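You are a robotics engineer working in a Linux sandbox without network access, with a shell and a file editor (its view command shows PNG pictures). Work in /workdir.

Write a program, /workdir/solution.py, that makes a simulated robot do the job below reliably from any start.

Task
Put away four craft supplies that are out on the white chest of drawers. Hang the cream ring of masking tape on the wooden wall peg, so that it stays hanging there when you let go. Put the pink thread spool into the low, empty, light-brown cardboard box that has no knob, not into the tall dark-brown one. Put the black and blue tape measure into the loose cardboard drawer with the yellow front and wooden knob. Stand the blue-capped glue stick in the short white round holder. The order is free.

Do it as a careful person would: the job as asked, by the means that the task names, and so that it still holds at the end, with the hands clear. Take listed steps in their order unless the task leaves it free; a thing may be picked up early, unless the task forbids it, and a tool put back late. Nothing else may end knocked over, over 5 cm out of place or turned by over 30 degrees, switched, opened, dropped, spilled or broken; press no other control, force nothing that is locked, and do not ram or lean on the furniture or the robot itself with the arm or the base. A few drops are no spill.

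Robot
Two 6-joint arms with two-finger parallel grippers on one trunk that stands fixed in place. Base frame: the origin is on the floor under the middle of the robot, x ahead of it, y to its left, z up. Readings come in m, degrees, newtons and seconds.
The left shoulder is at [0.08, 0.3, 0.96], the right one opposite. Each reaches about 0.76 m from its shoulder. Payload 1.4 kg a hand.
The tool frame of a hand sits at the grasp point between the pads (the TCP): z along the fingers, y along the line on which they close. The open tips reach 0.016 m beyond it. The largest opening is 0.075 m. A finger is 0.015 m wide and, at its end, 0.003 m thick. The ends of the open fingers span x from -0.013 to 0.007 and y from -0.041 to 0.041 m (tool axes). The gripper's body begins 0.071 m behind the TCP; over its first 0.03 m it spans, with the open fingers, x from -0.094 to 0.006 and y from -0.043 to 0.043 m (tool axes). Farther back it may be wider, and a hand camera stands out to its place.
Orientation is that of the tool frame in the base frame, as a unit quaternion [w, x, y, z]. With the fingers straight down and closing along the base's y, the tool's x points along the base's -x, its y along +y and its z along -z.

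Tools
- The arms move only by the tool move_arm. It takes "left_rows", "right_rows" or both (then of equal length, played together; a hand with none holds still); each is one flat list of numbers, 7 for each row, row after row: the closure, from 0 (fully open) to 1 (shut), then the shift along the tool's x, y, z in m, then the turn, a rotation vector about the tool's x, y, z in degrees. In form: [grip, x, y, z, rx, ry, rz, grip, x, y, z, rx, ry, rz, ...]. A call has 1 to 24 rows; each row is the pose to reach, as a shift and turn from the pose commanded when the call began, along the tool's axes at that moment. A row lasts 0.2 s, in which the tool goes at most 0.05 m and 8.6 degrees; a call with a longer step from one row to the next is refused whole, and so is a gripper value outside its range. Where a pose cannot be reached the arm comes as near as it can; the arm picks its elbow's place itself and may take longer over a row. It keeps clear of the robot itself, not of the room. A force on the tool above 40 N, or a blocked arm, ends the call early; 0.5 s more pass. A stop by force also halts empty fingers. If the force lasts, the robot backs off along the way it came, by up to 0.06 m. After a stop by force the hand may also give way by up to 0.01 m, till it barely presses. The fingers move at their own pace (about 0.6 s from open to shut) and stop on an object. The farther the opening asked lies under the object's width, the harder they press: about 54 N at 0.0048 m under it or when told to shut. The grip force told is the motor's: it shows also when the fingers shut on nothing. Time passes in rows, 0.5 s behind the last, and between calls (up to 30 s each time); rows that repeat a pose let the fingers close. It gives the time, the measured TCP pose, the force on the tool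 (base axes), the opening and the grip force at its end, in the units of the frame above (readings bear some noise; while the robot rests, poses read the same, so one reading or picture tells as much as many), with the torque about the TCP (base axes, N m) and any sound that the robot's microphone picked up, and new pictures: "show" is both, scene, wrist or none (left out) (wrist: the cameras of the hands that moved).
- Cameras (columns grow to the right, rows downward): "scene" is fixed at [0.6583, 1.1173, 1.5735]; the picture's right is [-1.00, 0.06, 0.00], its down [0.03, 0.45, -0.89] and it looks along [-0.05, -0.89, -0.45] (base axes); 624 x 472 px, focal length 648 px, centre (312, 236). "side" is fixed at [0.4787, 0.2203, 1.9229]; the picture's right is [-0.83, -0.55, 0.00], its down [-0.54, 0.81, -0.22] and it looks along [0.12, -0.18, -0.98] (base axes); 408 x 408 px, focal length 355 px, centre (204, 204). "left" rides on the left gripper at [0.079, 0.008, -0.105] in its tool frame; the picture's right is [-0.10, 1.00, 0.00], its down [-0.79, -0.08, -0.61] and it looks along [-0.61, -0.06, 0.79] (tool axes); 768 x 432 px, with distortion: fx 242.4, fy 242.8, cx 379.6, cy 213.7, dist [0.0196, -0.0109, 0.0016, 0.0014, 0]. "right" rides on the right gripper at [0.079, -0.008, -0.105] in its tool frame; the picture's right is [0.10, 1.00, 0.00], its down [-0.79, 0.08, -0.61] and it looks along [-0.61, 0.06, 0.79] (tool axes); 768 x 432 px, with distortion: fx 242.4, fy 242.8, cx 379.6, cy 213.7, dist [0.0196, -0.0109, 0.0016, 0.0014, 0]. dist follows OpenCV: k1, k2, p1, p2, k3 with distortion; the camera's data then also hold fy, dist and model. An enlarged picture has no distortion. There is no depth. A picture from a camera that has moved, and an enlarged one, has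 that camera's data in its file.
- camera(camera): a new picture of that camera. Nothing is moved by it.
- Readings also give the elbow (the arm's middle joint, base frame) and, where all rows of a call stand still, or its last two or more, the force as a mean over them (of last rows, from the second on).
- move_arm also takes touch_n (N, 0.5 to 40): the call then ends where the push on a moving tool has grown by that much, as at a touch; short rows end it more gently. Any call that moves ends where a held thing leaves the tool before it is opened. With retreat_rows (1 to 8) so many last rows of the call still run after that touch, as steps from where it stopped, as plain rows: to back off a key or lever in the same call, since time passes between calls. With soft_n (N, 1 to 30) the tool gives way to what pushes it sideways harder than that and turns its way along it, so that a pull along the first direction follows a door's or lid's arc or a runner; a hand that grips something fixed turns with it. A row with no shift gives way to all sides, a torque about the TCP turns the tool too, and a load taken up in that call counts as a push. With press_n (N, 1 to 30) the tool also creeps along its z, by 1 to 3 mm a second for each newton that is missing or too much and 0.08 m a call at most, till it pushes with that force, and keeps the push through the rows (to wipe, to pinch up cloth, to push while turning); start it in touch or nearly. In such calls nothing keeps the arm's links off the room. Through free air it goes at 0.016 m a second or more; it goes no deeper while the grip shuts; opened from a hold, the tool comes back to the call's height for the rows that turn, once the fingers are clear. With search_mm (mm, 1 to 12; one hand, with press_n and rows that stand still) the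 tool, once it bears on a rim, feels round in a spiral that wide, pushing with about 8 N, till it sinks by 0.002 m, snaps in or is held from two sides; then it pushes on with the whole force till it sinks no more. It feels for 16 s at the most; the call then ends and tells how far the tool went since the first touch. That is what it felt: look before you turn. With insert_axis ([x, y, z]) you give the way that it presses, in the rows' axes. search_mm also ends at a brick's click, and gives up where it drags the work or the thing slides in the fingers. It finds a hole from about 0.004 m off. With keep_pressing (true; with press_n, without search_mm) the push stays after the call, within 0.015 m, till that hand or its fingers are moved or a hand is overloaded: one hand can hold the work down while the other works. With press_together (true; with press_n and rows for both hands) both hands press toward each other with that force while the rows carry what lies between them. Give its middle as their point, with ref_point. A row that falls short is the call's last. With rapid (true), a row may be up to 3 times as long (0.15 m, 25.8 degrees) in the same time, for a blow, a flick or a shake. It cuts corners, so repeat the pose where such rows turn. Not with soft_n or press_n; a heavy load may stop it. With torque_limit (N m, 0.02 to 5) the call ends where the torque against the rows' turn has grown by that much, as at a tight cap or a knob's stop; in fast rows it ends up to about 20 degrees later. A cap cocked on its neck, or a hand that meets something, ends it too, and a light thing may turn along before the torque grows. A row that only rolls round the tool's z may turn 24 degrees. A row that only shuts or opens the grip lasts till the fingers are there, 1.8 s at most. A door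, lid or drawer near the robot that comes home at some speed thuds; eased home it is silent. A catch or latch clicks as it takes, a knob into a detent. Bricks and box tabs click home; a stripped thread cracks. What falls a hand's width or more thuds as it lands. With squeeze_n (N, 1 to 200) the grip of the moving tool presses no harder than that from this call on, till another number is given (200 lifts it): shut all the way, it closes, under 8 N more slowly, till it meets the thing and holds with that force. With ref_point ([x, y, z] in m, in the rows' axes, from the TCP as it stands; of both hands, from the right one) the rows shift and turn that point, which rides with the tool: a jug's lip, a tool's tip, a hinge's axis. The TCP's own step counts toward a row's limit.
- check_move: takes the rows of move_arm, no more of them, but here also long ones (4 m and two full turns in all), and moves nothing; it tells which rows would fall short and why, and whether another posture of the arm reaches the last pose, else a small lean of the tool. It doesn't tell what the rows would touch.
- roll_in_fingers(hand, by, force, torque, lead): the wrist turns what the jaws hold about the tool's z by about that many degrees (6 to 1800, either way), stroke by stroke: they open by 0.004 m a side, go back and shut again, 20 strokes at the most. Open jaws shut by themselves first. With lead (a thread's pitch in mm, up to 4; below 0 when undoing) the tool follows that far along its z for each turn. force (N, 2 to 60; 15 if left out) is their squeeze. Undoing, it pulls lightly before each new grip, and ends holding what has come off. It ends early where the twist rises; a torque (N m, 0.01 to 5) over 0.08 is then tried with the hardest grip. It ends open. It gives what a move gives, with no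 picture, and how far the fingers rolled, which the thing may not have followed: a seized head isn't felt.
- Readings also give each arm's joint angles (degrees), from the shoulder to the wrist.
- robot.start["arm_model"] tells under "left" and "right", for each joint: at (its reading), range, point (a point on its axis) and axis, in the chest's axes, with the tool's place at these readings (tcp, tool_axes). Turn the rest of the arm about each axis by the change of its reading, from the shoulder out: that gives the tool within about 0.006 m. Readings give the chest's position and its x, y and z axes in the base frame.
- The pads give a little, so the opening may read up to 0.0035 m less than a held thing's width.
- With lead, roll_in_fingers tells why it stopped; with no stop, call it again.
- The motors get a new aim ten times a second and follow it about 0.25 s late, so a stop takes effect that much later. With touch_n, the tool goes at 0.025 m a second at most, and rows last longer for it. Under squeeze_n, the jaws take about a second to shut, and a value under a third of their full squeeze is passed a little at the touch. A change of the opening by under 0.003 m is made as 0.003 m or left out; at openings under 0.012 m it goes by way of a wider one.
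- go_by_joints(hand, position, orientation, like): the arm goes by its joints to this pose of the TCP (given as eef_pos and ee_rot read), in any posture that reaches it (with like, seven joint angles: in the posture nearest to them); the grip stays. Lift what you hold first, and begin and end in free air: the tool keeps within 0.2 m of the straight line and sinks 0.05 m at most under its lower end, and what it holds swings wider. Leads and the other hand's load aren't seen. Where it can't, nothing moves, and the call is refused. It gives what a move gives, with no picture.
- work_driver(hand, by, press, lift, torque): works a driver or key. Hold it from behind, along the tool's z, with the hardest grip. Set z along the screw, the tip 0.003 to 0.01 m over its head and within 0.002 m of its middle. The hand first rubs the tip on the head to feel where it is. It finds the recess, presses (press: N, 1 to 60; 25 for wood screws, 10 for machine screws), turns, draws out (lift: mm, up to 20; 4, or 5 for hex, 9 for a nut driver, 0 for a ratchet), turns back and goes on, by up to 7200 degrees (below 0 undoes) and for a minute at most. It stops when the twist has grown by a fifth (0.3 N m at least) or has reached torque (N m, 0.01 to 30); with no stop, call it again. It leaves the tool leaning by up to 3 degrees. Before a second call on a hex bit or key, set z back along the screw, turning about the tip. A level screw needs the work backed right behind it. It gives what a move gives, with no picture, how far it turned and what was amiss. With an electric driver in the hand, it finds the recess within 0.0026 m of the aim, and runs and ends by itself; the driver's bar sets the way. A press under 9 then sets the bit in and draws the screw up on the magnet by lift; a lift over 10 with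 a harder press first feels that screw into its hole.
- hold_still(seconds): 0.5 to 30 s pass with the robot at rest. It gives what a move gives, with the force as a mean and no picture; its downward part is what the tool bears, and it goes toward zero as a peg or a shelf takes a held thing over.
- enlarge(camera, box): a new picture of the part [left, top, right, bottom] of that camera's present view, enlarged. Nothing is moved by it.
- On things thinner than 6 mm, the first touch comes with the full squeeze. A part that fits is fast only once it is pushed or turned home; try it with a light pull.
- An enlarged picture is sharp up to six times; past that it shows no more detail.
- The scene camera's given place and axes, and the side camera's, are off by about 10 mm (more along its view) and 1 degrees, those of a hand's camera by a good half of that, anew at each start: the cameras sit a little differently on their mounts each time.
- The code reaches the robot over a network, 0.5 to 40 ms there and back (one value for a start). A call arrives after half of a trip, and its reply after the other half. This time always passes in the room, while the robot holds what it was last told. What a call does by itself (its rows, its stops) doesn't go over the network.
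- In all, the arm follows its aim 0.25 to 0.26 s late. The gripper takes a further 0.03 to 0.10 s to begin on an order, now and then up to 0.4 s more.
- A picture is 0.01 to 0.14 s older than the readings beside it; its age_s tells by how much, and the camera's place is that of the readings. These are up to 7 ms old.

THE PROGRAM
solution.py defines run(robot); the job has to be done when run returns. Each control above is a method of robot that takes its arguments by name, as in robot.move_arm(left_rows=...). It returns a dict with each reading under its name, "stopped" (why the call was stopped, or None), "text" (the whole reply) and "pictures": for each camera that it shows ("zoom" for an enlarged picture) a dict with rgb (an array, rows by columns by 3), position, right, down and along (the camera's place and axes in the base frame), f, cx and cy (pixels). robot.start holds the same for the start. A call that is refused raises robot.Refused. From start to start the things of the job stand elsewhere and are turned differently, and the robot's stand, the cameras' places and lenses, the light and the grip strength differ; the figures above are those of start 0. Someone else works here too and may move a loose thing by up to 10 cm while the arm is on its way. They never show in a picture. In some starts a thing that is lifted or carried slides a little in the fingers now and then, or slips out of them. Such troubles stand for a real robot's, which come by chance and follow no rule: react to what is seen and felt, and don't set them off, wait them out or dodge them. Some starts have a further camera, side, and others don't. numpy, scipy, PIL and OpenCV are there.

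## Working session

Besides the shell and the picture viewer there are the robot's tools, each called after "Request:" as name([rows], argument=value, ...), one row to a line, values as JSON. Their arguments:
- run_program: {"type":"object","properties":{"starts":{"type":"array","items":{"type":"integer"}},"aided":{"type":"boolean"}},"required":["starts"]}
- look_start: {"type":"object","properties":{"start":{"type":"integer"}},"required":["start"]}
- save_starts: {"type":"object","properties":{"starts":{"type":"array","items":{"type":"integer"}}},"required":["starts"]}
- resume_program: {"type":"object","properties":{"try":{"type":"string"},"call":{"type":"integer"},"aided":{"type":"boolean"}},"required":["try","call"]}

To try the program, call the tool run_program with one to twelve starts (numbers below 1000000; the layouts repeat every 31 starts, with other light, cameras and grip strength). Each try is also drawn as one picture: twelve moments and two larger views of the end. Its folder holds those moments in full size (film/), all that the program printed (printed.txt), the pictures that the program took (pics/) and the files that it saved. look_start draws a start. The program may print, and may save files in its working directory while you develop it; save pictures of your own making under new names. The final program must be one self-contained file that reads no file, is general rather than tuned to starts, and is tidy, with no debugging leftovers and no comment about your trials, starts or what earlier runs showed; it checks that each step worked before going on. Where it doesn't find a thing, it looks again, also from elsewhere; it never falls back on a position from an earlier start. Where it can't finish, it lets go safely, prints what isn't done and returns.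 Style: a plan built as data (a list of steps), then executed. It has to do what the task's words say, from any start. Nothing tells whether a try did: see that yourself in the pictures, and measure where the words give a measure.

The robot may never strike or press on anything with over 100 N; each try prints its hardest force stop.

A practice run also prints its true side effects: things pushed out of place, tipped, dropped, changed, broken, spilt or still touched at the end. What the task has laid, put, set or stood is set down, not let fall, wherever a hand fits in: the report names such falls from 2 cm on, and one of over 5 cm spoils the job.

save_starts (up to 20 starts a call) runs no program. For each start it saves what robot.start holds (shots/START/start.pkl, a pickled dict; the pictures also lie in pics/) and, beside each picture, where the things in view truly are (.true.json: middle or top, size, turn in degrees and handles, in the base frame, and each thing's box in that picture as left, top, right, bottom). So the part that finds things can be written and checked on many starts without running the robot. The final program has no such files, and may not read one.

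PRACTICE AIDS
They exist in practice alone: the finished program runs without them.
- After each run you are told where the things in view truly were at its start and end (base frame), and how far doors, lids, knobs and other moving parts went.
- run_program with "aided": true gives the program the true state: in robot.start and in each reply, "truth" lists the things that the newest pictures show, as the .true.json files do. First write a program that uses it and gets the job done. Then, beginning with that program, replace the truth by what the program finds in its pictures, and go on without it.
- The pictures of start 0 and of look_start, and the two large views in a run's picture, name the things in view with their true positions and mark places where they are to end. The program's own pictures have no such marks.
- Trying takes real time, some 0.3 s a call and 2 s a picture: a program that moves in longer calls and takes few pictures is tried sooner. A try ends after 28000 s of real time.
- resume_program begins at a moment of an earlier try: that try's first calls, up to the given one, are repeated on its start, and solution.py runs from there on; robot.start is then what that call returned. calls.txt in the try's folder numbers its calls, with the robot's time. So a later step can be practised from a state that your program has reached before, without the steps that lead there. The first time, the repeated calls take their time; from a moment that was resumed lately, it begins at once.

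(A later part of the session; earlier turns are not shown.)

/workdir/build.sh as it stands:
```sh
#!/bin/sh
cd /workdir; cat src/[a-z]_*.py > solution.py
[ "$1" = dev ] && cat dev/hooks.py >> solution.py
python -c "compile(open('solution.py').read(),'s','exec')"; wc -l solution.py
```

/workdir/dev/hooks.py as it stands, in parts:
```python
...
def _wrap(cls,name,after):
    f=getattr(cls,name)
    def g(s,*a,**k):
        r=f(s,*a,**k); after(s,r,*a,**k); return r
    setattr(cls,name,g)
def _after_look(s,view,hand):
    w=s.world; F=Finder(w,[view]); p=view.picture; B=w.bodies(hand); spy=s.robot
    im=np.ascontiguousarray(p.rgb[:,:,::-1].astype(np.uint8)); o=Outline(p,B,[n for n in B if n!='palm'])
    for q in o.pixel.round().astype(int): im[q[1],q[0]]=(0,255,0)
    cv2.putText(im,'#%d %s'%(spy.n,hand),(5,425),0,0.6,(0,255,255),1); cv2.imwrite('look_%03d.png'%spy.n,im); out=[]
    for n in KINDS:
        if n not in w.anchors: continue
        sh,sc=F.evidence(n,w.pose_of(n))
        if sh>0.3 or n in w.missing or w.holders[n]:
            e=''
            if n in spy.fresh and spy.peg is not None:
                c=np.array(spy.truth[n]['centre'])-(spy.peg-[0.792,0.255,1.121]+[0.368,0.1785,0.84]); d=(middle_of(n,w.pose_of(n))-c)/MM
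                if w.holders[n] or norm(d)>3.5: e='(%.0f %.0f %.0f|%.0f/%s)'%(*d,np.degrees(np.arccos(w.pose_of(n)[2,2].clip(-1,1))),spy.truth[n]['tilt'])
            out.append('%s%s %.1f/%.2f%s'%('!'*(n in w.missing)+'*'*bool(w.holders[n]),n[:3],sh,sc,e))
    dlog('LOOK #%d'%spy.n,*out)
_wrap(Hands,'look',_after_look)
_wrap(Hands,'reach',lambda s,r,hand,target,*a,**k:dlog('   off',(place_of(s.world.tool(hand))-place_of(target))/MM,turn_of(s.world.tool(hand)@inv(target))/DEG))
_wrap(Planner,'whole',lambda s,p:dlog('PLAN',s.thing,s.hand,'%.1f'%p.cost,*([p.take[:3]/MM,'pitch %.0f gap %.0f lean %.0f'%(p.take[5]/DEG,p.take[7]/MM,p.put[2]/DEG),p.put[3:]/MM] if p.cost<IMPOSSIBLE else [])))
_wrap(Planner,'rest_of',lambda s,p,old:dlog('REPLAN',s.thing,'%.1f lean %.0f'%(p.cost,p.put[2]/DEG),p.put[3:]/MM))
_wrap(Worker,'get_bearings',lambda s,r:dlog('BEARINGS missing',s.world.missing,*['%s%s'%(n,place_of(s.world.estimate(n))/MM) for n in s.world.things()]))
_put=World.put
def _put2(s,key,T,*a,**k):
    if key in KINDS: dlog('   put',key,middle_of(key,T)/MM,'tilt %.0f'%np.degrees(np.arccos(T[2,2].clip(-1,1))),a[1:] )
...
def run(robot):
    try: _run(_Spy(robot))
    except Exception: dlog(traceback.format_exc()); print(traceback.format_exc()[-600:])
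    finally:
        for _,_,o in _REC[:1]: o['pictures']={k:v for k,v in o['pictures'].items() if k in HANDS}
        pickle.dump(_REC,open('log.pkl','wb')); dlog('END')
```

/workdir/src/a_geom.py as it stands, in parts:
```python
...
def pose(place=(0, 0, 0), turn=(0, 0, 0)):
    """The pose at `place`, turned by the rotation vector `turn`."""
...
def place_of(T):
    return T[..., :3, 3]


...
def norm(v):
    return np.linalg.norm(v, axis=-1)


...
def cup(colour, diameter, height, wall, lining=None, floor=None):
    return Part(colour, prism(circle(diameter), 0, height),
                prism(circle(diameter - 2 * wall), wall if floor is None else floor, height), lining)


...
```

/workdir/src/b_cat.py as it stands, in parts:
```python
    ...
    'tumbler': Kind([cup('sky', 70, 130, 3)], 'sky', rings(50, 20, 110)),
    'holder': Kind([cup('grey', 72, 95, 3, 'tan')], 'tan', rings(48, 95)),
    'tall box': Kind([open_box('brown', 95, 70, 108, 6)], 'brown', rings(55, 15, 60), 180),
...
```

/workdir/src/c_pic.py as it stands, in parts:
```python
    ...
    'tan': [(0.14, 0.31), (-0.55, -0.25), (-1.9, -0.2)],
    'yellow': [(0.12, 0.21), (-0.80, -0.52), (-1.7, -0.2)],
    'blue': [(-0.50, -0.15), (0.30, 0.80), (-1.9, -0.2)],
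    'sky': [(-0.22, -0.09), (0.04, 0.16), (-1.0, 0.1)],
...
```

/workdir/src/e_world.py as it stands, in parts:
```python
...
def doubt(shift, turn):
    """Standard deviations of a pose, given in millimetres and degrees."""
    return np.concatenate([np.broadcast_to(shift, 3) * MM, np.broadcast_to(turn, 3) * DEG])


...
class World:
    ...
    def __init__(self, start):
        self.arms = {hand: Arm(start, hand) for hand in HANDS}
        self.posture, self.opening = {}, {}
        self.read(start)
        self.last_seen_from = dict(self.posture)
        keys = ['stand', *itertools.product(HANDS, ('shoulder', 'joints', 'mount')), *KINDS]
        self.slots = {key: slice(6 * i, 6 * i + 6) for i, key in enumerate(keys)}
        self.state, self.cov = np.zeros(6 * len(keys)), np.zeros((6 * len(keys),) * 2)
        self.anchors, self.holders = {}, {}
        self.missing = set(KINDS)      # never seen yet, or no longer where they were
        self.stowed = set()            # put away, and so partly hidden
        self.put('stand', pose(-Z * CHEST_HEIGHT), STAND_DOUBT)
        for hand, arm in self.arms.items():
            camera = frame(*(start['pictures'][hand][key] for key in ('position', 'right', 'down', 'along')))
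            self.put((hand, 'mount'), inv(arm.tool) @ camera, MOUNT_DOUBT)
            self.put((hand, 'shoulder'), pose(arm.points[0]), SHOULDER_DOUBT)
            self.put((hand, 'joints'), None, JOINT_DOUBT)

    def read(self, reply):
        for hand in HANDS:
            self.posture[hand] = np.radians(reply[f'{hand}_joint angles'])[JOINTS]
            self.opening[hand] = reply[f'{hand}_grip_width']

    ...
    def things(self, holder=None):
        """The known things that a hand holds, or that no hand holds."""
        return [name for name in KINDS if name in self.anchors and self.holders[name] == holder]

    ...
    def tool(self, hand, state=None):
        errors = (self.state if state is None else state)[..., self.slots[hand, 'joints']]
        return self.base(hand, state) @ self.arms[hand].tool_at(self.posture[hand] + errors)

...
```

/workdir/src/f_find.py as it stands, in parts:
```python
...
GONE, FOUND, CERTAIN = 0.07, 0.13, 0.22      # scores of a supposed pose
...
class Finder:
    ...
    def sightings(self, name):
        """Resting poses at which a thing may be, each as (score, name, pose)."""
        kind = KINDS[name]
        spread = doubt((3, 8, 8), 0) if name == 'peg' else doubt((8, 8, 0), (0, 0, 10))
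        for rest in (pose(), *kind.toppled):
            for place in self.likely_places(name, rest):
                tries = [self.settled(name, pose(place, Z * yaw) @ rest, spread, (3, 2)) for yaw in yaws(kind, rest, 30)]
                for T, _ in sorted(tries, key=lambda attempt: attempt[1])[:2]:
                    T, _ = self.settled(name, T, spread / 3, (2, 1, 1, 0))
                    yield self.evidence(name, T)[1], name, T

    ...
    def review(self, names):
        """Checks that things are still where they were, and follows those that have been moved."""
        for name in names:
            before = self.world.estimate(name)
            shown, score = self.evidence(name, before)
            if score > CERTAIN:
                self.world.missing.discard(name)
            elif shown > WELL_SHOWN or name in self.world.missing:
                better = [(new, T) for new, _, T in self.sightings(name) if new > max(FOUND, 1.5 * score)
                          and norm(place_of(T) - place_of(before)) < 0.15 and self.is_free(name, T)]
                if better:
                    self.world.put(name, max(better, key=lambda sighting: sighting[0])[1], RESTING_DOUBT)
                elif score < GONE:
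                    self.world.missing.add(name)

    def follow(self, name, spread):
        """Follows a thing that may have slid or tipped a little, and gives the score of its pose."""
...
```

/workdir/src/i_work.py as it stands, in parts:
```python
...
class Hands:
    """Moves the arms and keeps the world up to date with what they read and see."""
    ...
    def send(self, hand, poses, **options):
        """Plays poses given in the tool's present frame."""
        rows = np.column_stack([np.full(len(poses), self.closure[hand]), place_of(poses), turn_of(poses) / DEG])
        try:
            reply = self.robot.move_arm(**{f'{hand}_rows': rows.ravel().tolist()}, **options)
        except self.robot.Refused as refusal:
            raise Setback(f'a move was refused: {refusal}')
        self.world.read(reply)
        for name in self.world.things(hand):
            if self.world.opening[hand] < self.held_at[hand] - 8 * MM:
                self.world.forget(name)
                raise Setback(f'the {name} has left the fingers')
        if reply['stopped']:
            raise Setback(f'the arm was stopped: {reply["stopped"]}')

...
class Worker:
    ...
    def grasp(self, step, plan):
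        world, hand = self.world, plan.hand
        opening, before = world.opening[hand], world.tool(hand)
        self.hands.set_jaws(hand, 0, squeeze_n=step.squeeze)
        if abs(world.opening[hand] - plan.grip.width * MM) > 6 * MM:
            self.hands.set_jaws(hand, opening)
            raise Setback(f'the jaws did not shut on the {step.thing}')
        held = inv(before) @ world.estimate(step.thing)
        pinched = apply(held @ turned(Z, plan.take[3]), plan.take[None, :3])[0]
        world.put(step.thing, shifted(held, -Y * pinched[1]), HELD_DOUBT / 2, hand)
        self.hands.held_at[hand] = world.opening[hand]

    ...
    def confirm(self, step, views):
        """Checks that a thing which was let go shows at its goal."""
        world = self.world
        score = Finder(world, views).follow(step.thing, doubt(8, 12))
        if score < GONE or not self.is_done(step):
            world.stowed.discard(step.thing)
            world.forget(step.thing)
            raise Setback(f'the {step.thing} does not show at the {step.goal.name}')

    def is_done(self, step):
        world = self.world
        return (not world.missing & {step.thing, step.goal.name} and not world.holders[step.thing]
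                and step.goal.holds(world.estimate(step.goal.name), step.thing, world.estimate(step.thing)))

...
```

```bash
cd /workdir && cp -r src src_v1 && python - <<'E'
import re
def sub(f,a,b):
    s=open(f).read(); assert s.count(a)==1,(f,a,s.count(a)); open(f,'w').write(s.replace(a,b))
sub('src/b_cat.py',"cup('grey', 72, 95, 3, 'tan')","cup('grey', 72, 95, 3, 'murk')")
sub('src/c_pic.py',"    'yellow':","    'murk': [(0.02, 0.31), (-0.55, -0.05), (-9, -0.5)],\n    'yellow':")
sub('src/c_pic.py',"'blue': [(-0.50, -0.15), (0.30, 0.80), (-1.9, -0.2)]","'blue': [(-0.50, -0.15), (0.25, 0.80), (-2.6, -0.2)]")
sub('src/f_find.py',"for rest in (pose(), *kind.toppled):","for rest in (pose(), *kind.toppled * (name in self.world.handled)):")
sub('src/f_find.py',"and norm(place_of(T) - place_of(before)) < 0.15 and","and 0.012 < norm(place_of(T) - place_of(before)) < 0.15 and")
sub('src/e_world.py',"        self.stowed = set() ","        self.handled = set()           # once in the fingers, and so perhaps toppled\n        self.stowed = set() ")
sub('src/i_work.py',"        opening, before = world.opening[hand], world.tool(hand)\n","        opening, before = world.opening[hand], world.tool(hand)\n        world.handled.add(step.thing)\n")
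sub('src/i_work.py',"""        for name in self.world.things(hand):
            finder.follow(name, doubt(4, 7))
""","")
sub('src/i_work.py',"""        if score < GONE or not self.is_done(step):""","""        if not self.is_done(step):""")
s=open('dev/hooks.py').read()
s=s.replace("_wrap(Hands,'look',_after_look)","""_wrap(Hands,'look',_after_look)
import copy
_SNAP={}
_look=Hands.look
def _look2(s,hand):
    _SNAP[s.robot.n+1]=copy.deepcopy(s.world.__dict__); r=_look(s,hand); _SNAP[-s.robot.n]=copy.deepcopy(s.world.__dict__); return r
Hands.look=_look2""")
s=s.replace("pickle.dump(_REC,open('log.pkl','wb'));","""
        for d in _SNAP.values(): del d['arms']
        pickle.dump(_SNAP,open('snap.pkl','wb')); pickle.dump(_REC,open('log.pkl','wb'));""").replace("        \n","")
s=s.replace("cv2.imwrite('look_%03d.png'%spy.n,im)","cv2.imwrite('look_%03d.jpg'%spy.n,im,[1,92])")
open('dev/hooks.py','w').write(s)
E
tail -12 dev/hooks.py; ./build.sh dev
```

```text
def route(w,h,e):
    r=_route(w,h,e); dlog('ROUTE',h,'room %.0f'%(r[1]/MM)); return r
_si=Setback.__init__
Setback.__init__=lambda s,m:(dlog('SETBACK',m),_si(s,m))[1]
_run=run
def run(robot):
    try: _run(_Spy(robot))
    except Exception: dlog(traceback.format_exc()); print(traceback.format_exc()[-600:])
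    finally:
        for _,_,o in _REC[:1]: o['pictures']={k:v for k,v in o['pictures'].items() if k in HANDS}
        for d in _SNAP.values(): del d['arms']
        pickle.dump(_SNAP,open('snap.pkl','wb')); pickle.dump(_REC,open('log.pkl','wb')); dlog('END')
1539 solution.py
```

Request:
run_program(starts=[31,32,34,39,53,2,4,5], aided=true)

```text
start 31: the program ran to its end; ended at 575 s after 286 calls; force stops 0; side effects: none; picture: runs/008_start31/film.png
truly, at the start (base frame, m): masking tape middle [0.63, 0.16, 0.852], turned -90.0 degrees; wall peg top [0.842, 0.305, 1.121], turned -90.0 degrees; thread spool middle [0.57, -0.02, 0.86], turned -90.0 degrees; brown cardboard box middle [0.67, -0.12, 0.865], turned -90.0 degrees; tape measure middle [0.49, 0.179, 0.873], turned 0.0 degrees; unfitted cardboard drawer middle [0.492, 0.07, 0.867], turned -90.0 degrees; glue stick middle [0.47, -0.07, 0.888], turned -90.0 degrees; short cardboard holder top [0.53, -0.16, 0.843], turned -90.0 degrees; index card middle [0.5, -0.28, 0.84], turned -88.0 degrees; sticky label middle [0.5, -0.41, 0.841], turned -90.0 degrees; label backing card middle [0.5, -0.41, 0.84], turned -90.0 degrees; short cardboard holder middle [0.53, -0.16, 0.887], turned -90.0 degrees; pencil middle [0.27, 0.418, 0.764], turned -4.0 degrees; rubber stamp middle [0.63, -0.27, 0.879], turned -90.0 degrees; pencilled card middle [0.3, 0.505, 0.761], turned -4.0 degrees; press platen middle [0.56, 0.51, 0.848], slid to 0.0 (shut 0.0, open 0.056)
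truly, at the end (base frame, m): masking tape middle [0.835, 0.305, 1.084], turned -89.0 degrees; wall peg top [0.842, 0.305, 1.121], turned -90.0 degrees; thread spool middle [0.57, -0.02, 0.86], turned -90.0 degrees; brown cardboard box middle [0.67, -0.12, 0.865], turned -90.0 degrees; tape measure middle [0.503, 0.07, 0.877], turned 0.0 degrees; unfitted cardboard drawer middle [0.492, 0.07, 0.867], turned -90.0 degrees; glue stick middle [0.533, -0.156, 0.892], turned -88.0 degrees; short cardboard holder top [0.53, -0.16, 0.843], turned -90.0 degrees; index card middle [0.5, -0.28, 0.84], turned -88.0 degrees; pencil middle [0.27, 0.418, 0.764], turned -4.0 degrees; sticky label middle [0.5, -0.41, 0.841], turned -90.0 degrees; label backing card middle [0.5, -0.41, 0.84], turned -90.0 degrees; press screw handle middle [0.56, 0.489, 0.998], turned to 0.0 degrees (shut 0.0, open 2520.0); short cardboard holder middle [0.53, -0.16, 0.887], turned -90.0 degrees; pencilled card middle [0.3, 0.505, 0.761], turned -4.0 degrees; eraser middle [0.195, 0.515, 0.766], turned -80.0 degrees
truly, parts that move: press platen slides from 0 (shut) to 56 (open) mm: 0 at the start, 0 to 0 on the way, 0 at the end; press screw handle turns from 0 (shut) to 2520 (open) degrees: 0 at the start, 0 to 0 on the way, 0 at the end; red cardboard drawer slides from 0 (shut) to 82 (open) mm: 0 at the start, 0 to 0 on the way, 0 at the end; top left craft chest drawer slides from 0 (shut) to 373 (open) mm: 0 at the start, 0 to 0 on the way, 0 at the end; second left craft chest drawer slides from 0 (shut) to 373 (open) mm: 0 at the start, 0 to 0 on the way, 0 at the end
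Setback: the spool is not where it was.
Setback: the spool is not where it was.
Setback: the spool is not where it was.
Setback: the spool is not where it was.
Setback: the spool is not where it was.
Setback: the spool is not where it was.
Setback: the spool is not where it was.
Setback: the ring is not where it was.
Setback: the ring is not where it was.
Setback: the ring is not where it was.
Setback: the ring is not where it was.
Setback: the ring is not where it was.
Done: put the tape measure into the drawer.
Done: stand the glue stick in the holder.
Not done: put the thread spool into the box.
Done: hang the masking tape on the peg.

start 32: the program ran to its end; ended at 351 s after 176 calls; force stops 0; side effects: none; picture: runs/008_start32/film.png
truly, at the start (base frame, m): masking tape middle [0.53, 0.21, 0.852], turned -90.0 degrees; wall peg top [0.742, 0.355, 1.121], turned -90.0 degrees; thread spool middle [0.582, -0.058, 0.86], turned 112.0 degrees; brown cardboard box middle [0.621, -0.155, 0.865], turned -104.0 degrees; tape measure middle [0.407, 0.227, 0.873], turned -145.0 degrees; unfitted cardboard drawer middle [0.38, 0.108, 0.867], turned 101.0 degrees; glue stick middle [0.446, 0.026, 0.888], turned 78.0 degrees; short cardboard holder top [0.43, -0.11, 0.843], turned -90.0 degrees; sticky label middle [0.4, -0.36, 0.841], turned -90.0 degrees; label backing card middle [0.4, -0.36, 0.84], turned -90.0 degrees; index card middle [0.4, -0.23, 0.84], turned -88.0 degrees; rubber stamp middle [0.53, -0.22, 0.879], turned -90.0 degrees; cardboard offcut middle [0.399, -0.468, 0.846], turned -88.0 degrees; ink pad middle [0.58, -0.34, 0.848], turned -90.0 degrees; cardboard offcut middle [0.441, -0.47, 0.846], turned -93.0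 degrees; short cardboard holder middle [0.43, -0.11, 0.887], turned -90.0 degrees
truly, at the end (base frame, m): masking tape middle [0.744, 0.354, 1.081], turned -90.0 degrees; wall peg top [0.742, 0.355, 1.121], turned -90.0 degrees; thread spool middle [0.631, -0.153, 0.864], turned 126.0 degrees; brown cardboard box middle [0.621, -0.155, 0.865], turned -104.0 degrees; tape measure middle [0.374, 0.107, 0.877], turned -169.0 degrees; unfitted cardboard drawer middle [0.38, 0.107, 0.867], turned 101.0 degrees; glue stick middle [0.431, -0.108, 0.892], turned 76.0 degrees; short cardboard holder top [0.43, -0.11, 0.843], turned -90.0 degrees; sticky label middle [0.4, -0.36, 0.841], turned -90.0 degrees; label backing card middle [0.4, -0.36, 0.84], turned -90.0 degrees; index card middle [0.4, -0.23, 0.84], turned -88.0 degrees; cardboard offcut middle [0.399, -0.468, 0.846], turned -88.0 degrees; press screw handle middle [0.46, 0.539, 0.998], turned to 0.0 degrees (shut 0.0, open 2520.0); short cardboard holder middle [0.43, -0.11, 0.887], turned -90.0 degrees; cardboard offcut middle [0.441, -0.47, 0.846], turned -93.0 degrees; cardboard offcut middle [0.398, -0.51, 0.846], turned -94.0 degrees
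truly, parts that move: press screw handle turns from 0 (shut) to 2520 (open) degrees: 0 at the start, 0 to 0 on the way, 0 at the end; press platen slides from 0 (shut) to 56 (open) mm: 0 at the start, 0 to 0 on the way, 0 at the end; top left craft chest drawer slides from 0 (shut) to 373 (open) mm: 0 at the start, 0 to 0 on the way, 0 at the end
Setback: the spool is not where it was.
Setback: the spool is not where it was.
Done: put the tape measure into the drawer.
Done: stand the glue stick in the holder.
Done: put the thread spool into the box.
Done: hang the masking tape on the peg.

start 34: the program ran to its end; ended at 409 s after 189 calls; force stops 0; side effects: none; picture: runs/008_start34/film.png
truly, at the start (base frame, m): masking tape middle [0.58, 0.11, 0.852], turned -90.0 degrees; wall peg top [0.792, 0.255, 1.121], turned -90.0 degrees; thread spool middle [0.663, -0.061, 0.86], turned -121.0 degrees; brown cardboard box middle [0.571, -0.054, 0.865], turned 94.0 degrees; tape measure middle [0.453, 0.127, 0.873], turned -59.0 degrees; unfitted cardboard drawer middle [0.431, 0.02, 0.867], turned -99.0 degrees; glue stick middle [0.399, -0.212, 0.888], turned -74.0 degrees; short cardboard holder top [0.48, -0.21, 0.843], turned -90.0 degrees; index card middle [0.45, -0.33, 0.84], turned -88.0 degrees; short cardboard holder middle [0.48, -0.21, 0.887], turned -90.0 degrees; press platen middle [0.51, 0.46, 0.848], slid to 0.0 (shut 0.0, open 0.056); press screw handle middle [0.51, 0.439, 0.998], turned to 0.0 degrees (shut 0.0, open 2520.0); sticky label middle [0.45, -0.46, 0.841], turned -90.0 degrees; label backing card middle [0.45, -0.46, 0.84], turned -90.0 degrees; pencil middle [0.22, 0.368, 0.764], turned -4.0 degrees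; pencilled card middle [0.25, 0.455, 0.761], turned -4.0 degrees
truly, at the end (base frame, m): masking tape middle [0.797, 0.254, 1.082], turned -89.0 degrees; wall peg top [0.792, 0.255, 1.121], turned -90.0 degrees; thread spool middle [0.663, -0.061, 0.86], turned -121.0 degrees; brown cardboard box middle [0.571, -0.054, 0.865], turned 94.0 degrees; tape measure middle [0.44, 0.015, 0.877], turned -13.0 degrees; unfitted cardboard drawer middle [0.431, 0.02, 0.867], turned -99.0 degrees; glue stick middle [0.479, -0.21, 0.892], turned -69.0 degrees; short cardboard holder top [0.48, -0.21, 0.843], turned -90.0 degrees; press screw handle middle [0.51, 0.439, 0.998], turned to 0.0 degrees (shut 0.0, open 2520.0); index card middle [0.45, -0.33, 0.84], turned -88.0 degrees; short cardboard holder middle [0.48, -0.21, 0.887], turned -90.0 degrees; sticky label middle [0.45, -0.46, 0.841], turned -90.0 degrees; label backing card middle [0.45, -0.46, 0.84], turned -90.0 degrees; pencilled card middle [0.25, 0.455, 0.761], turned -4.0 degrees; press platen middle [0.51, 0.46, 0.848], slid to 0.0 (shut 0.0, open 0.056); rubber stamp middle [0.58, -0.32, 0.879], turned -90.0 degrees
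truly, parts that move: press platen slides from 0 (shut) to 56 (open) mm: 0 at the start, 0 to 0 on the way, 0 at the end; press screw handle turns from 0 (shut) to 2520 (open) degrees: 0 at the start, 0 to 0 on the way, 0 at the end; red cardboard drawer slides from 0 (shut) to 82 (open) mm: 0 at the start, 0 to 0 on the way, 0 at the end; brown cardboard drawer slides from 0 (shut) to 82 (open) mm: 0 at the start, 0 to 0 on the way, 0 at the end; top left craft chest drawer slides from 0 (shut) to 373 (open) mm: 0 at the start, 0 to 0 on the way, 0 at the end; second left craft chest drawer slides from 0 (shut) to 373 (open) mm: 0 at the start, 0 to 0 on the way, 0 at the end
Setback: there is no way to take the spool to the box.
Setback: the drawer is not where it was.
Setback: there is no way to take the spool to the box.
Setback: there is no way to take the spool to the box.
Setback: there is no way to take the spool to the box.
Setback: there is no way to take the spool to the box.
Setback: there is no way to take the spool to the box.
Setback: the drawer is not where it was.
Setback: the ring is not where it was.
Setback: the ring is not where it was.
Setback: the ring is not where it was.
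Done: put the tape measure into the drawer.
Done: stand the glue stick in the holder.
Not done: put the thread spool into the box.
Done: hang the masking tape on the peg.

start 39: the program ran to its end; ended at 279 s after 146 calls; force stops 0; side effects: none; picture: runs/008_start39/film.png
truly, at the start (base frame, m): masking tape middle [0.53, 0.16, 0.852], turned -90.0 degrees; wall peg top [0.742, 0.305, 1.121], turned -90.0 degrees; thread spool middle [0.47, -0.02, 0.86], turned -90.0 degrees; brown cardboard box middle [0.57, -0.12, 0.865], turned -90.0 degrees; tape measure middle [0.39, 0.179, 0.873], turned 0.0 degrees; unfitted cardboard drawer middle [0.392, 0.07, 0.867], turned -90.0 degrees; glue stick middle [0.37, -0.07, 0.888], turned -90.0 degrees; short cardboard holder top [0.43, -0.16, 0.843], turned -90.0 degrees; index card middle [0.4, -0.28, 0.84], turned -88.0 degrees; sticky label middle [0.4, -0.41, 0.841], turned -90.0 degrees; label backing card middle [0.4, -0.41, 0.84], turned -90.0 degrees; rubber stamp middle [0.53, -0.27, 0.879], turned -90.0 degrees; short cardboard holder middle [0.43, -0.16, 0.887], turned -90.0 degrees; ink pad middle [0.58, -0.39, 0.848], turned -90.0 degrees; press platen middle [0.46, 0.51, 0.848], slid to 0.0 (shut 0.0, open 0.056); press screw handle middle [0.46, 0.489, 0.998], turned to 0.0 degrees (shut 0.0, open 2520.0)
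truly, at the end (base frame, m): masking tape middle [0.754, 0.305, 1.08], turned -94.0 degrees; wall peg top [0.742, 0.305, 1.121], turned -90.0 degrees; thread spool middle [0.58, -0.118, 0.864], turned -124.0 degrees; brown cardboard box middle [0.57, -0.12, 0.865], turned -90.0 degrees; tape measure middle [0.405, 0.069, 0.877], turned -1.0 degrees; unfitted cardboard drawer middle [0.393, 0.07, 0.867], turned -90.0 degrees; glue stick middle [0.433, -0.155, 0.892], turned -87.0 degrees; short cardboard holder top [0.43, -0.16, 0.843], turned -90.0 degrees; index card middle [0.4, -0.28, 0.84], turned -88.0 degrees; press screw handle middle [0.46, 0.489, 0.998], turned to 0.0 degrees (shut 0.0, open 2520.0); short cardboard holder middle [0.43, -0.16, 0.887], turned -90.0 degrees; sticky label middle [0.4, -0.41, 0.841], turned -90.0 degrees; label backing card middle [0.4, -0.41, 0.84], turned -90.0 degrees; rubber stamp middle [0.53, -0.27, 0.879], turned -90.0 degrees; cardboard offcut middle [0.399, -0.518, 0.846], turned -88.0 degrees; cardboard offcut middle [0.441, -0.52, 0.846], turned -93.0 degrees
truly, parts that move: press platen slides from 0 (shut) to 56 (open) mm: 0 at the start, 0 to 0 on the way, 0 at the end; press screw handle turns from 0 (shut) to 2520 (open) degrees: 0 at the start, 0 to 0 on the way, 0 at the end; top right craft chest drawer slides from 0 (shut) to 373 (open) mm: 0 at the start, 0 to 0 on the way, 0 at the end; top left craft chest drawer slides from 0 (shut) to 373 (open) mm: 0 at the start, 0 to 0 on the way, 0 at the end; second left craft chest drawer slides from 0 (shut) to 373 (open) mm: 0 at the start, 0 to 0 on the way, 0 at the end
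Done: put the tape measure into the drawer.
Done: stand the glue stick in the holder.
Done: put the thread spool into the box.
Done: hang the masking tape on the peg.

start 53: the program ran to its end; ended at 492 s after 249 calls; force stops 0; side effects: none; picture: runs/008_start53/film.png
truly, at the start (base frame, m): masking tape middle [0.575, 0.083, 0.852], turned 14.0 degrees; wall peg top [0.792, 0.255, 1.121], turned -90.0 degrees; thread spool middle [0.555, -0.09, 0.86], turned -172.0 degrees; brown cardboard box middle [0.64, -0.215, 0.865], turned -100.0 degrees; tape measure middle [0.423, 0.104, 0.873], turned 2.0 degrees; unfitted cardboard drawer middle [0.446, 0.011, 0.867], turned -179.0 degrees; glue stick middle [0.5, -0.088, 0.888], turned 61.0 degrees; short cardboard holder top [0.48, -0.21, 0.843], turned -90.0 degrees; index card middle [0.45, -0.33, 0.84], turned -88.0 degrees; short cardboard holder middle [0.48, -0.21, 0.887], turned -90.0 degrees; press platen middle [0.51, 0.46, 0.848], slid to 0.0 (shut 0.0, open 0.056); press screw handle middle [0.51, 0.439, 0.998], turned to 0.0 degrees (shut 0.0, open 2520.0); sticky label middle [0.45, -0.46, 0.841], turned -90.0 degrees; label backing card middle [0.45, -0.46, 0.84], turned -90.0 degrees; pencil middle [0.22, 0.368, 0.764], turned -4.0 degrees; pencilled card middle [0.25, 0.455, 0.761], turned -4.0 degrees
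truly, at the end (base frame, m): masking tape middle [0.798, 0.255, 1.082], turned 68.0 degrees; wall peg top [0.792, 0.255, 1.121], turned -90.0 degrees; thread spool middle [0.652, -0.214, 0.864], turned -154.0 degrees; brown cardboard box middle [0.637, -0.215, 0.865], turned -100.0 degrees; tape measure middle [0.447, -0.001, 0.877], turned -85.0 degrees; unfitted cardboard drawer middle [0.446, 0.011, 0.867], turned -179.0 degrees; glue stick middle [0.479, -0.207, 0.892], turned 57.0 degrees; short cardboard holder top [0.48, -0.21, 0.843], turned -90.0 degrees; press screw handle middle [0.51, 0.439, 0.998], turned to 0.0 degrees (shut 0.0, open 2520.0); index card middle [0.45, -0.33, 0.84], turned -88.0 degrees; short cardboard holder middle [0.48, -0.21, 0.887], turned -90.0 degrees; sticky label middle [0.45, -0.46, 0.841], turned -90.0 degrees; label backing card middle [0.45, -0.46, 0.84], turned -90.0 degrees; pencilled card middle [0.25, 0.455, 0.761], turned -4.0 degrees; press platen middle [0.51, 0.46, 0.848], slid to 0.0 (shut 0.0, open 0.056); rubber stamp middle [0.58, -0.32, 0.879], turned -90.0 degrees
truly, parts that move: press platen slides from 0 (shut) to 56 (open) mm: 0 at the start, 0 to 0 on the way, 0 at the end; press screw handle turns from 0 (shut) to 2520 (open) degrees: 0 at the start, 0 to 0 on the way, 0 at the end; red cardboard drawer slides from 0 (shut) to 82 (open) mm: 0 at the start, 0 to 0 on the way, 0 at the end; brown cardboard drawer slides from 0 (shut) to 82 (open) mm: 0 at the start, 0 to 0 on the way, 0 at the end; top left craft chest drawer slides from 0 (shut) to 373 (open) mm: 0 at the start, 0 to 0 on the way, 0 at the end; second left craft chest drawer slides from 0 (shut) to 373 (open) mm: 0 at the start,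 0 to 0 on the way, 0 at the end
Setback: the measure has left the fingers.
Setback: the spool is not where it was.
Setback: the peg is not where it was.
Setback: the ring has left the fingers.
Setback: the peg is not where it was.
Setback: the peg is not where it was.
Setback: the peg is not where it was.
Setback: the peg is not where it was.
Done: put the tape measure into the drawer.
Done: stand the glue stick in the holder.
Done: put the thread spool into the box.
Done: hang the masking tape on the peg.

start 2: the program ran to its end; ended at 280 s after 150 calls; force stops 0; side effects: none; picture: runs/008_start2/film.png
truly, at the start (base frame, m): masking tape middle [0.58, 0.11, 0.852], turned -90.0 degrees; wall peg top [0.792, 0.255, 1.121], turned -90.0 degrees; thread spool middle [0.52, -0.07, 0.86], turned -90.0 degrees; brown cardboard box middle [0.62, -0.17, 0.865], turned -90.0 degrees; tape measure middle [0.44, 0.129, 0.873], turned 0.0 degrees; unfitted cardboard drawer middle [0.442, 0.02, 0.867], turned -90.0 degrees; glue stick middle [0.42, -0.12, 0.888], turned -90.0 degrees; short cardboard holder top [0.48, -0.21, 0.843], turned -90.0 degrees; index card middle [0.45, -0.33, 0.84], turned -88.0 degrees; short cardboard holder middle [0.48, -0.21, 0.887], turned -90.0 degrees; press platen middle [0.51, 0.46, 0.848], slid to 0.0 (shut 0.0, open 0.056); press screw handle middle [0.51, 0.439, 0.998], turned to 0.0 degrees (shut 0.0, open 2520.0); sticky label middle [0.45, -0.46, 0.841], turned -90.0 degrees; label backing card middle [0.45, -0.46, 0.84], turned -90.0 degrees; pencil middle [0.22, 0.368, 0.764], turned -4.0 degrees; pencilled card middle [0.25, 0.455, 0.761], turned -4.0 degrees
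truly, at the end (base frame, m): masking tape middle [0.798, 0.256, 1.082], turned -82.0 degrees; wall peg top [0.792, 0.255, 1.121], turned -90.0 degrees; thread spool middle [0.63, -0.171, 0.864], turned -111.0 degrees; brown cardboard box middle [0.62, -0.17, 0.865], turned -90.0 degrees; tape measure middle [0.455, 0.02, 0.877], turned 0.0 degrees; unfitted cardboard drawer middle [0.442, 0.02, 0.867], turned -90.0 degrees; glue stick middle [0.484, -0.205, 0.892], turned -90.0 degrees; short cardboard holder top [0.48, -0.21, 0.843], turned -90.0 degrees; press screw handle middle [0.51, 0.439, 0.998], turned to 0.0 degrees (shut 0.0, open 2520.0); index card middle [0.45, -0.33, 0.84], turned -88.0 degrees; short cardboard holder middle [0.48, -0.21, 0.887], turned -90.0 degrees; sticky label middle [0.45, -0.46, 0.841], turned -90.0 degrees; label backing card middle [0.45, -0.46, 0.84], turned -90.0 degrees; pencilled card middle [0.25, 0.455, 0.761], turned -4.0 degrees; press platen middle [0.51, 0.46, 0.848], slid to 0.0 (shut 0.0, open 0.056); rubber stamp middle [0.58, -0.32, 0.879], turned -90.0 degrees
truly, parts that move: press platen slides from 0 (shut) to 56 (open) mm: 0 at the start, 0 to 0 on the way, 0 at the end; press screw handle turns from 0 (shut) to 2520 (open) degrees: 0 at the start, 0 to 0 on the way, 0 at the end; red cardboard drawer slides from 0 (shut) to 82 (open) mm: 0 at the start, 0 to 0 on the way, 0 at the end; brown cardboard drawer slides from 0 (shut) to 82 (open) mm: 0 at the start, 0 to 0 on the way, 0 at the end; top left craft chest drawer slides from 0 (shut) to 373 (open) mm: 0 at the start, 0 to 0 on the way, 0 at the end
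Done: put the tape measure into the drawer.
Done: stand the glue stick in the holder.
Done: put the thread spool into the box.
Done: hang the masking tape on the peg.

start 4: the program ran to its end; ended at 283 s after 140 calls; force stops 0; side effects: none; picture: runs/008_start4/film.png
truly, at the start (base frame, m): masking tape middle [0.58, 0.11, 0.852], turned -90.0 degrees; wall peg top [0.792, 0.255, 1.121], turned -90.0 degrees; thread spool middle [0.52, -0.07, 0.86], turned -90.0 degrees; brown cardboard box middle [0.62, -0.17, 0.865], turned -90.0 degrees; tape measure middle [0.44, 0.129, 0.873], turned 0.0 degrees; unfitted cardboard drawer middle [0.442, 0.02, 0.867], turned -90.0 degrees; glue stick middle [0.42, -0.12, 0.888], turned -90.0 degrees; short cardboard holder top [0.48, -0.21, 0.843], turned -90.0 degrees; index card middle [0.45, -0.33, 0.84], turned -88.0 degrees; short cardboard holder middle [0.48, -0.21, 0.887], turned -90.0 degrees; press platen middle [0.51, 0.46, 0.848], slid to 0.0 (shut 0.0, open 0.056); press screw handle middle [0.51, 0.439, 0.998], turned to 0.0 degrees (shut 0.0, open 2520.0); sticky label middle [0.45, -0.46, 0.841], turned -90.0 degrees; label backing card middle [0.45, -0.46, 0.84], turned -90.0 degrees; pencil middle [0.22, 0.368, 0.764], turned -4.0 degrees; pencilled card middle [0.25, 0.455, 0.761], turned -4.0 degrees
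truly, at the end (base frame, m): masking tape middle [0.8, 0.255, 1.081], turned -84.0 degrees; wall peg top [0.792, 0.255, 1.121], turned -90.0 degrees; thread spool middle [0.634, -0.176, 0.864], turned -128.0 degrees; brown cardboard box middle [0.62, -0.17, 0.865], turned -90.0 degrees; tape measure middle [0.458, 0.018, 0.877], turned 2.0 degrees; unfitted cardboard drawer middle [0.442, 0.02, 0.867], turned -90.0 degrees; glue stick middle [0.485, -0.201, 0.892], turned -100.0 degrees; short cardboard holder top [0.48, -0.21, 0.843], turned -90.0 degrees; press screw handle middle [0.51, 0.439, 0.998], turned to 0.0 degrees (shut 0.0, open 2520.0); index card middle [0.45, -0.33, 0.84], turned -88.0 degrees; short cardboard holder middle [0.48, -0.21, 0.887], turned -90.0 degrees; pencil middle [0.22, 0.368, 0.764], turned -4.0 degrees; sticky label middle [0.45, -0.46, 0.841], turned -90.0 degrees; label backing card middle [0.45, -0.46, 0.84], turned -90.0 degrees; pencilled card middle [0.25, 0.455, 0.761], turned -4.0 degrees; press platen middle [0.51, 0.46, 0.848], slid to 0.0 (shut 0.0, open 0.056)
truly, parts that move: press platen slides from 0 (shut) to 56 (open) mm: 0 at the start, 0 to 0 on the way, 0 at the end; press screw handle turns from 0 (shut) to 2520 (open) degrees: 0 at the start, 0 to 0 on the way, 0 at the end; red cardboard drawer slides from 0 (shut) to 82 (open) mm: 0 at the start, 0 to 0 on the way, 0 at the end; brown cardboard drawer slides from 0 (shut) to 82 (open) mm: 0 at the start, 0 to 0 on the way, 0 at the end; top left craft chest drawer slides from 0 (shut) to 373 (open) mm: 0 at the start, 0 to 0 on the way, 0 at the end
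Setback: the peg is not where it was.
Done: put the tape measure into the drawer.
Done: stand the glue stick in the holder.
Done: put the thread spool into the box.
Done: hang the masking tape on the peg.

start 5: the program ran to its end; ended at 303 s after 154 calls; force stops 0; side effects: none; picture: runs/008_start5/film.png
truly, at the start (base frame, m): masking tape middle [0.58, 0.11, 0.852], turned -90.0 degrees; wall peg top [0.792, 0.255, 1.121], turned -90.0 degrees; thread spool middle [0.52, -0.07, 0.86], turned -90.0 degrees; brown cardboard box middle [0.62, -0.17, 0.865], turned -90.0 degrees; tape measure middle [0.44, 0.129, 0.873], turned 0.0 degrees; unfitted cardboard drawer middle [0.442, 0.02, 0.867], turned -90.0 degrees; glue stick middle [0.42, -0.12, 0.888], turned -90.0 degrees; short cardboard holder top [0.48, -0.21, 0.843], turned -90.0 degrees; index card middle [0.45, -0.33, 0.84], turned -88.0 degrees; short cardboard holder middle [0.48, -0.21, 0.887], turned -90.0 degrees; press platen middle [0.51, 0.46, 0.848], slid to 0.0 (shut 0.0, open 0.056); press screw handle middle [0.51, 0.439, 0.998], turned to 0.0 degrees (shut 0.0, open 2520.0); sticky label middle [0.45, -0.46, 0.841], turned -90.0 degrees; label backing card middle [0.45, -0.46, 0.84], turned -90.0 degrees; pencil middle [0.22, 0.368, 0.764], turned -4.0 degrees; pencilled card middle [0.25, 0.455, 0.761], turned -4.0 degrees
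truly, at the end (base frame, m): masking tape middle [0.798, 0.254, 1.081], turned -86.0 degrees; wall peg top [0.792, 0.255, 1.121], turned -90.0 degrees; thread spool middle [0.627, -0.169, 0.864], turned -131.0 degrees; brown cardboard box middle [0.62, -0.17, 0.865], turned -90.0 degrees; tape measure middle [0.454, 0.019, 0.877], turned -1.0 degrees; unfitted cardboard drawer middle [0.442, 0.02, 0.867], turned -90.0 degrees; glue stick middle [0.481, -0.206, 0.892], turned -90.0 degrees; short cardboard holder top [0.48, -0.21, 0.843], turned -90.0 degrees; press screw handle middle [0.51, 0.439, 0.998], turned to 0.0 degrees (shut 0.0, open 2520.0); index card middle [0.45, -0.33, 0.84], turned -88.0 degrees; short cardboard holder middle [0.48, -0.21, 0.887], turned -90.0 degrees; pencil middle [0.22, 0.368, 0.764], turned -4.0 degrees; sticky label middle [0.45, -0.46, 0.841], turned -90.0 degrees; label backing card middle [0.45, -0.46, 0.84], turned -90.0 degrees; pencilled card middle [0.25, 0.455, 0.761], turned -4.0 degrees; press platen middle [0.51, 0.46, 0.848], slid to 0.0 (shut 0.0, open 0.056)
truly, parts that move: press platen slides from 0 (shut) to 56 (open) mm: 0 at the start, 0 to 0 on the way, 0 at the end; press screw handle turns from 0 (shut) to 2520 (open) degrees: 0 at the start, 0 to 0 on the way, 0 at the end; red cardboard drawer slides from 0 (shut) to 82 (open) mm: 0 at the start, 0 to 0 on the way, 0 at the end; brown cardboard drawer slides from 0 (shut) to 82 (open) mm: 0 at the start, 0 to 0 on the way, 0 at the end; top left craft chest drawer slides from 0 (shut) to 373 (open) mm: 0 at the start, 0 to 0 on the way, 0 at the end; second left craft chest drawer slides from 0 (shut) to 373 (open) mm: 0 at the start, 0 to 0 on the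 way, 0 at the end
Setback: the spool is not where it was.
Done: put the tape measure into the drawer.
Done: stand the glue stick in the holder.
Done: put the thread spool into the box.
Done: hang the masking tape on the peg.
```

```bash
cd /workdir; f(){ grep -E "LOOK|SETBACK| put|PLAN" runs/008_start$1/dev.txt | cut -c1-190; }; echo 31; f 31 | awk '/PLAN spool/{p=1} p' | head -24; f 31 | awk '/PLAN ring/{p=1} p' | head -14; echo 53;  f 53 | grep -vE "LOOK" | sed -n 12,70p; grep -B6 -A3 "left the fingers" runs/008_start53/dev.txt | cut -c1-200
```

```text
31
[ 51] PLAN spool left 69.2
[ 54] PLAN spool right 7.2 [ 0.   0.  23.8] pitch -47 gap 12 lean 7 [  8.4  -6.   18.3 443.4]
[ 55] LOOK #82 spo 0.8/0.15 mea 0.4/0.41 rin 0.4/0.37 tum 0.5/0.62 dra 0.5/0.41 box 0.4/0.63
[ 56] LOOK #88 spo 0.8/0.13 tum 0.7/0.58 dra 0.5/0.42 box 0.4/0.62
[ 56] LOOK #92 !spo 0.9/0.04 tum 0.7/0.33
[ 56] SETBACK the spool is not where it was
[ 57] LOOK #97 spo 0.5/0.30 mea 0.5/0.09 rin 0.8/0.15 tum 0.4/0.40 hol 0.7/0.37 tal 0.3/0.34 dra 0.7/0.30 box 0.6/0.59
[ 59] PLAN spool left 69.1
[ 61] PLAN spool right 7.2 [ 0.   0.  26.4] pitch -51 gap 10 lean 0 [  4.4  -3.2  16.3 728.3]
[ 63] LOOK #100 spo 0.8/0.12 mea 0.3/0.34 rin 0.4/0.13 tum 0.7/0.60 dra 0.5/0.21 peg 0.6/0.23
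[ 64] LOOK #104 spo 0.8/0.08 rin 0.3/0.23 tum 0.6/0.61 dra 0.5/0.35
[ 65] LOOK #106 !spo 0.8/0.05 tum 0.7/0.29 dra 0.3/0.40
[ 65] SETBACK the spool is not where it was
[ 66] LOOK #110 spo 0.6/0.30 mea 0.5/0.07 rin 0.8/0.15 tum 0.5/0.40 hol 0.7/0.37 tal 0.3/0.33 dra 0.7/0.30 box 0.7/0.56
[ 68] PLAN spool left 67.5
[ 71] PLAN spool right 8.7 [ 0.   0.  25.7] pitch -41 gap 6 lean 14 [-10.7  -4.1  12.4 401.3]
[ 72] LOOK #113 spo 0.7/0.14 mea 0.4/0.38 rin 0.4/0.18 tum 0.8/0.60 dra 0.5/0.22
[ 73] LOOK #119 spo 0.8/0.14 mea 0.4/0.36 tum 0.7/0.63 dra 0.5/0.37 box 0.3/0.64
[ 73] LOOK #122 !spo 0.8/0.04 tum 0.5/0.36 dra 0.4/0.50
[ 73] SETBACK the spool is not where it was
[ 74] LOOK #126 spo 0.6/0.29 mea 0.6/0.07 rin 0.8/0.12 tum 0.5/0.43 hol 0.7/0.33 dra 0.7/0.31 box 0.7/0.56
[ 76] PLAN spool left 68.1
[ 79] PLAN spool right 8.0 [ 0.   0.  24.8] pitch -48 gap 13 lean 0 [ -1.6   1.1  21.9 225.9]
[ 80] LOOK #129 spo 0.8/0.15 mea 0.3/0.46 tum 0.5/0.57 dra 0.5/0.44 box 0.4/0.59
[107] PLAN ring left 2.7 [ 0.  47.  22.2] pitch -30 gap 11 lean 8 [53.3]
[107] PLAN ring right 167.5
[109] LOOK #185 !spo 0.4/0.20 mea 0.5/0.13 rin 0.9/0.15 tum 0.7/0.37 hol 0.7/0.34 tal 0.6/0.55 dra 0.6/0.45 box 0.4/0.48 sta 1.0/0.20
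[110] LOOK #190 !spo 0.2/0.22 mea 0.4/0.11 !rin 0.8/0.07 tum 0.6/0.38 hol 0.5/0.33 dra 0.6/0.43 sta 1.0/0.26
[110] SETBACK the ring is not where it was
[110] LOOK #194 spo 0.6/0.30 mea 0.5/0.07 !rin 0.9/0.12 tum 0.5/0.39 hol 0.8/0.31 tal 0.3/0.30 dra 0.7/0.29 box 0.8/0.56 peg 0.3/0.46
[111] LOOK #197 spo 0.5/0.26 glu 0.3/0.53 mea 0.8/0.13 rin 0.9/0.37 hol 0.8/0.30 tal 0.6/0.38 dra 0.8/0.26 box 0.8/0.50 sta 0.9/0.30
[113] PLAN ring left 2.1 [ 0.  47.  22.2] pitch -29 gap 16 lean 9 [50.9]
[114] PLAN ring right 191.7
[115] LOOK #200 rin 0.9/0.08 tum 0.3/0.53 tal 0.4/0.31
[115] LOOK #206 !rin 0.8/0.03
[115] SETBACK the ring is not where it was
[116] LOOK #210 spo 0.6/0.32 mea 0.5/0.07 !rin 0.9/0.13 tum 0.5/0.56 hol 0.8/0.34 tal 0.3/0.35 dra 0.7/0.32 box 0.7/0.58
[117] LOOK #213 spo 0.6/0.25 glu 0.4/0.49 mea 0.8/0.09 rin 0.9/0.39 hol 0.8/0.38 tal 0.6/0.38 dra 0.8/0.25 box 0.8/0.52 sta 0.9/0.30
53
[ 17] PLAN measure left 1.5 [-3.9  0.  48. ] pitch -25 gap 12 lean 0 [ 1.7 -1.1  0.   0. ]
[ 18] PLAN measure left 631.1
[ 22] PLAN measure right 1.7 [-8.  0. 48.] pitch -42 gap 12 lean 0 [ 0.6 -1.4  0.   0. ]
[ 22] PLAN measure right 630.0
[ 25]    put measure [ 0.5 -0.1 19.5] tilt 155 ('left',)
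[ 25] SETBACK the measure has left the fingers
[ 26]    put measure [ 45.2 -70.5  33.2] tilt 0 ()
[ 30] PLAN measure left 1.3 [ 5.8  0.  48. ] pitch -25 gap 14 lean 0 [ -1.5  -0.4   0.  327.7]
[ 30] PLAN measure left 631.7
[ 35] PLAN measure right 1.4 [-4.7  0.  47.9] pitch -36 gap 14 lean 0 [ 0.1 -1.6  0.   0. ]
[ 35] PLAN measure right 630.0
[ 37]    put measure [ 9.8  0.1 15. ] tilt 155 ('left',)
[ 39] REPLAN measure 1.6 lean 0 [ -0.7  -0.6   0.  230.7]
[ 46]    put measure [  79.5 -176.4   39.9] tilt 0 ()
[ 48]    put measure [  78.7 -177.8   40.7] tilt 19 (None,)
[ 50] PLAN glue left 5.0 [ 0.  0. 87.] pitch -64 gap 17 lean 1 [  0.5  -5.4  10.9 226.1]
[ 54] PLAN glue right 1.4 [ 0.  0. 87.] pitch -25 gap 13 lean 0 [  1.7   0.6   0.  278.5]
[ 60]    put glue [12.8 -0.1 36. ] tilt 155 ('right',)
[ 64] REPLAN glue 1.4 lean 0 [  0.7  -0.1   0.  215.8]
[ 74]    put glue [ 113.1 -387.7   53.6] tilt 2 ()
[ 78] PLAN spool left 70.7
[ 81] PLAN spool right 3.1 [ 0.   0.  27.5] pitch -40 gap 11 lean 0 [  3.2  -8.9   0.  744.3]
[ 84] SETBACK the spool is not where it was
[ 86] PLAN spool left 69.7
[ 89] PLAN spool right 4.6 [ 0.   0.  27.2] pitch -43 gap 4 lean 0 [  4.4 -11.2   3.2 831. ]
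[ 90] SETBACK the peg is not where it was
[ 92] PLAN spool left 74.3
[ 95] PLAN spool right 2.5 [ 0.   0.  26.8] pitch -42 gap 16 lean 1 [  9.1 -11.7   0.4 207. ]
[ 97]    put spool [1.1 0.  8.1] tilt 138 ('right',)
[ 98] REPLAN spool 2.2 lean 0 [  4.4 -12.    0.  155.7]
[101]    put spool [ 289.  -389.8   22.8] tilt 0 ()
[105] PLAN ring left 0.7 [ 0. 47. 24.] pitch -32 gap 18 lean 1 [35.6]
[106] PLAN ring right 897.5
[109]    put ring [ 2.3 47.  11.2] tilt 148 ('left',)
[109] SETBACK the ring has left the fingers
[111]    put ring [184.9 -91.5  12.5] tilt 0 ()
[114] PLAN ring left 0.7 [ 0.  47.  23.9] pitch -23 gap 18 lean 1 [36.7]
[115] PLAN ring right 898.5
[117]    put ring [  2.1 -47.   13.6] tilt 157 ('left',)
[118] REPLAN ring 1.1 lean 2 [35.6]
[120] SETBACK the peg is not where it was
[122] REPLAN ring 1.4 lean 2 [35.9]
[124] SETBACK the peg is not where it was
[126] REPLAN ring 1.3 lean 0 [35.1]
[126] SETBACK the peg is not where it was
[128] REPLAN ring 1.3 lean 1 [34.8]
[129] SETBACK the peg is not where it was
[130] REPLAN ring 1.2 lean 3 [36.7]
[132]    put ring [430.9  76.9 244.8] tilt 87 ()
[ 24]    off [-0.6  0.1  1.2] [ 0.3 -0.2  0. ]
[ 25] LOOK #26 glu 0.6/0.57 mea 0.7/0.14 rin 0.4/0.33 hol 0.3/0.20 dra 0.5/0.35 box 0.4/0.53
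[ 25]    off [ 0.1 -0.5  1.7] [ 0.3 -0.2  0.1]
[ 25]   #27 l t74.0 6 rows to [0. 0. 0.] [0. 0. 0.] F [-1.4  0.7  0.6] w31.7 g32 
[ 25]    put measure [ 0.5 -0.1 19.5] tilt 155 ('left',)
[ 25]   #28 l t76.7 8 rows to [-32.4  -3.2 -66.2] [-0.1  0.3 -0.1] F [0.2 0.6 0.1] w0.0 g43 stopped in row 7 (left hand): the held thing left the tool; the commanded pose is now the measured one
[ 25] SETBACK the measure has left the fingers
[ 25]   #29 l t78.3 3 rows to [0. 0. 0.] [0. 0. 0.] F [-0.8  0.7  0.1] w74.9 g0 
[ 26] LOOK #30 spo 0.4/0.40 glu 0.7/0.48 rin 0.8/0.31 tum 0.5/0.42 hol 0.5/0.43 dra 0.7/0.43 box 0.5/0.47
[ 26]    put measure [ 45.2 -70.5  33.2] tilt 0 ()
--
[109] LOOK #163 rin 0.7/0.17 dra 0.3/0.36 sta 0.4/0.29
[109]   #164 l t339.4 4 rows to [-1.1  1.6 -1.3] [-0.1 -0.1 -0.2] F [ 1.7 -1.4  0.3] w54.7 g0 
[109]    off [-0.5 -0.8 -1.7] [ 0.   0.1 -0.2]
[109]   #165 l t342.7 6 rows to [0. 0. 0.] [0. 0. 0.] F [ 1.9 -0.4  0.4] w17.6 g28 
[109]    put ring [ 2.3 47.  11.2] tilt 148 ('left',)
[109]   #166 l t345.0 8 rows to [-33.6  -1.2 -69.7] [-0.  -0.1 -0.1] F [ 0.6 -0.4  0.4] w0.0 g39 stopped in row 7 (left hand): the held thing left the tool; the commanded pose is now the measured one
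[109] SETBACK the ring has left the fingers
[109]   #167 l t346.6 3 rows to [0. 0. 0.] [0. 0. 0.] F [-0.1 -1.4 -0.4] w74.9 g0 
[111] LOOK #168 mea 0.4/0.21 tum 0.4/0.28 hol 0.6/0.41 tal 0.4/0.50 dra 0.3/0.38 box 0.5/0.40(4 1 -0|1/0) sta 1.0/0.14
[111]    put ring [184.9 -91.5  12.5] tilt 0 ()
```

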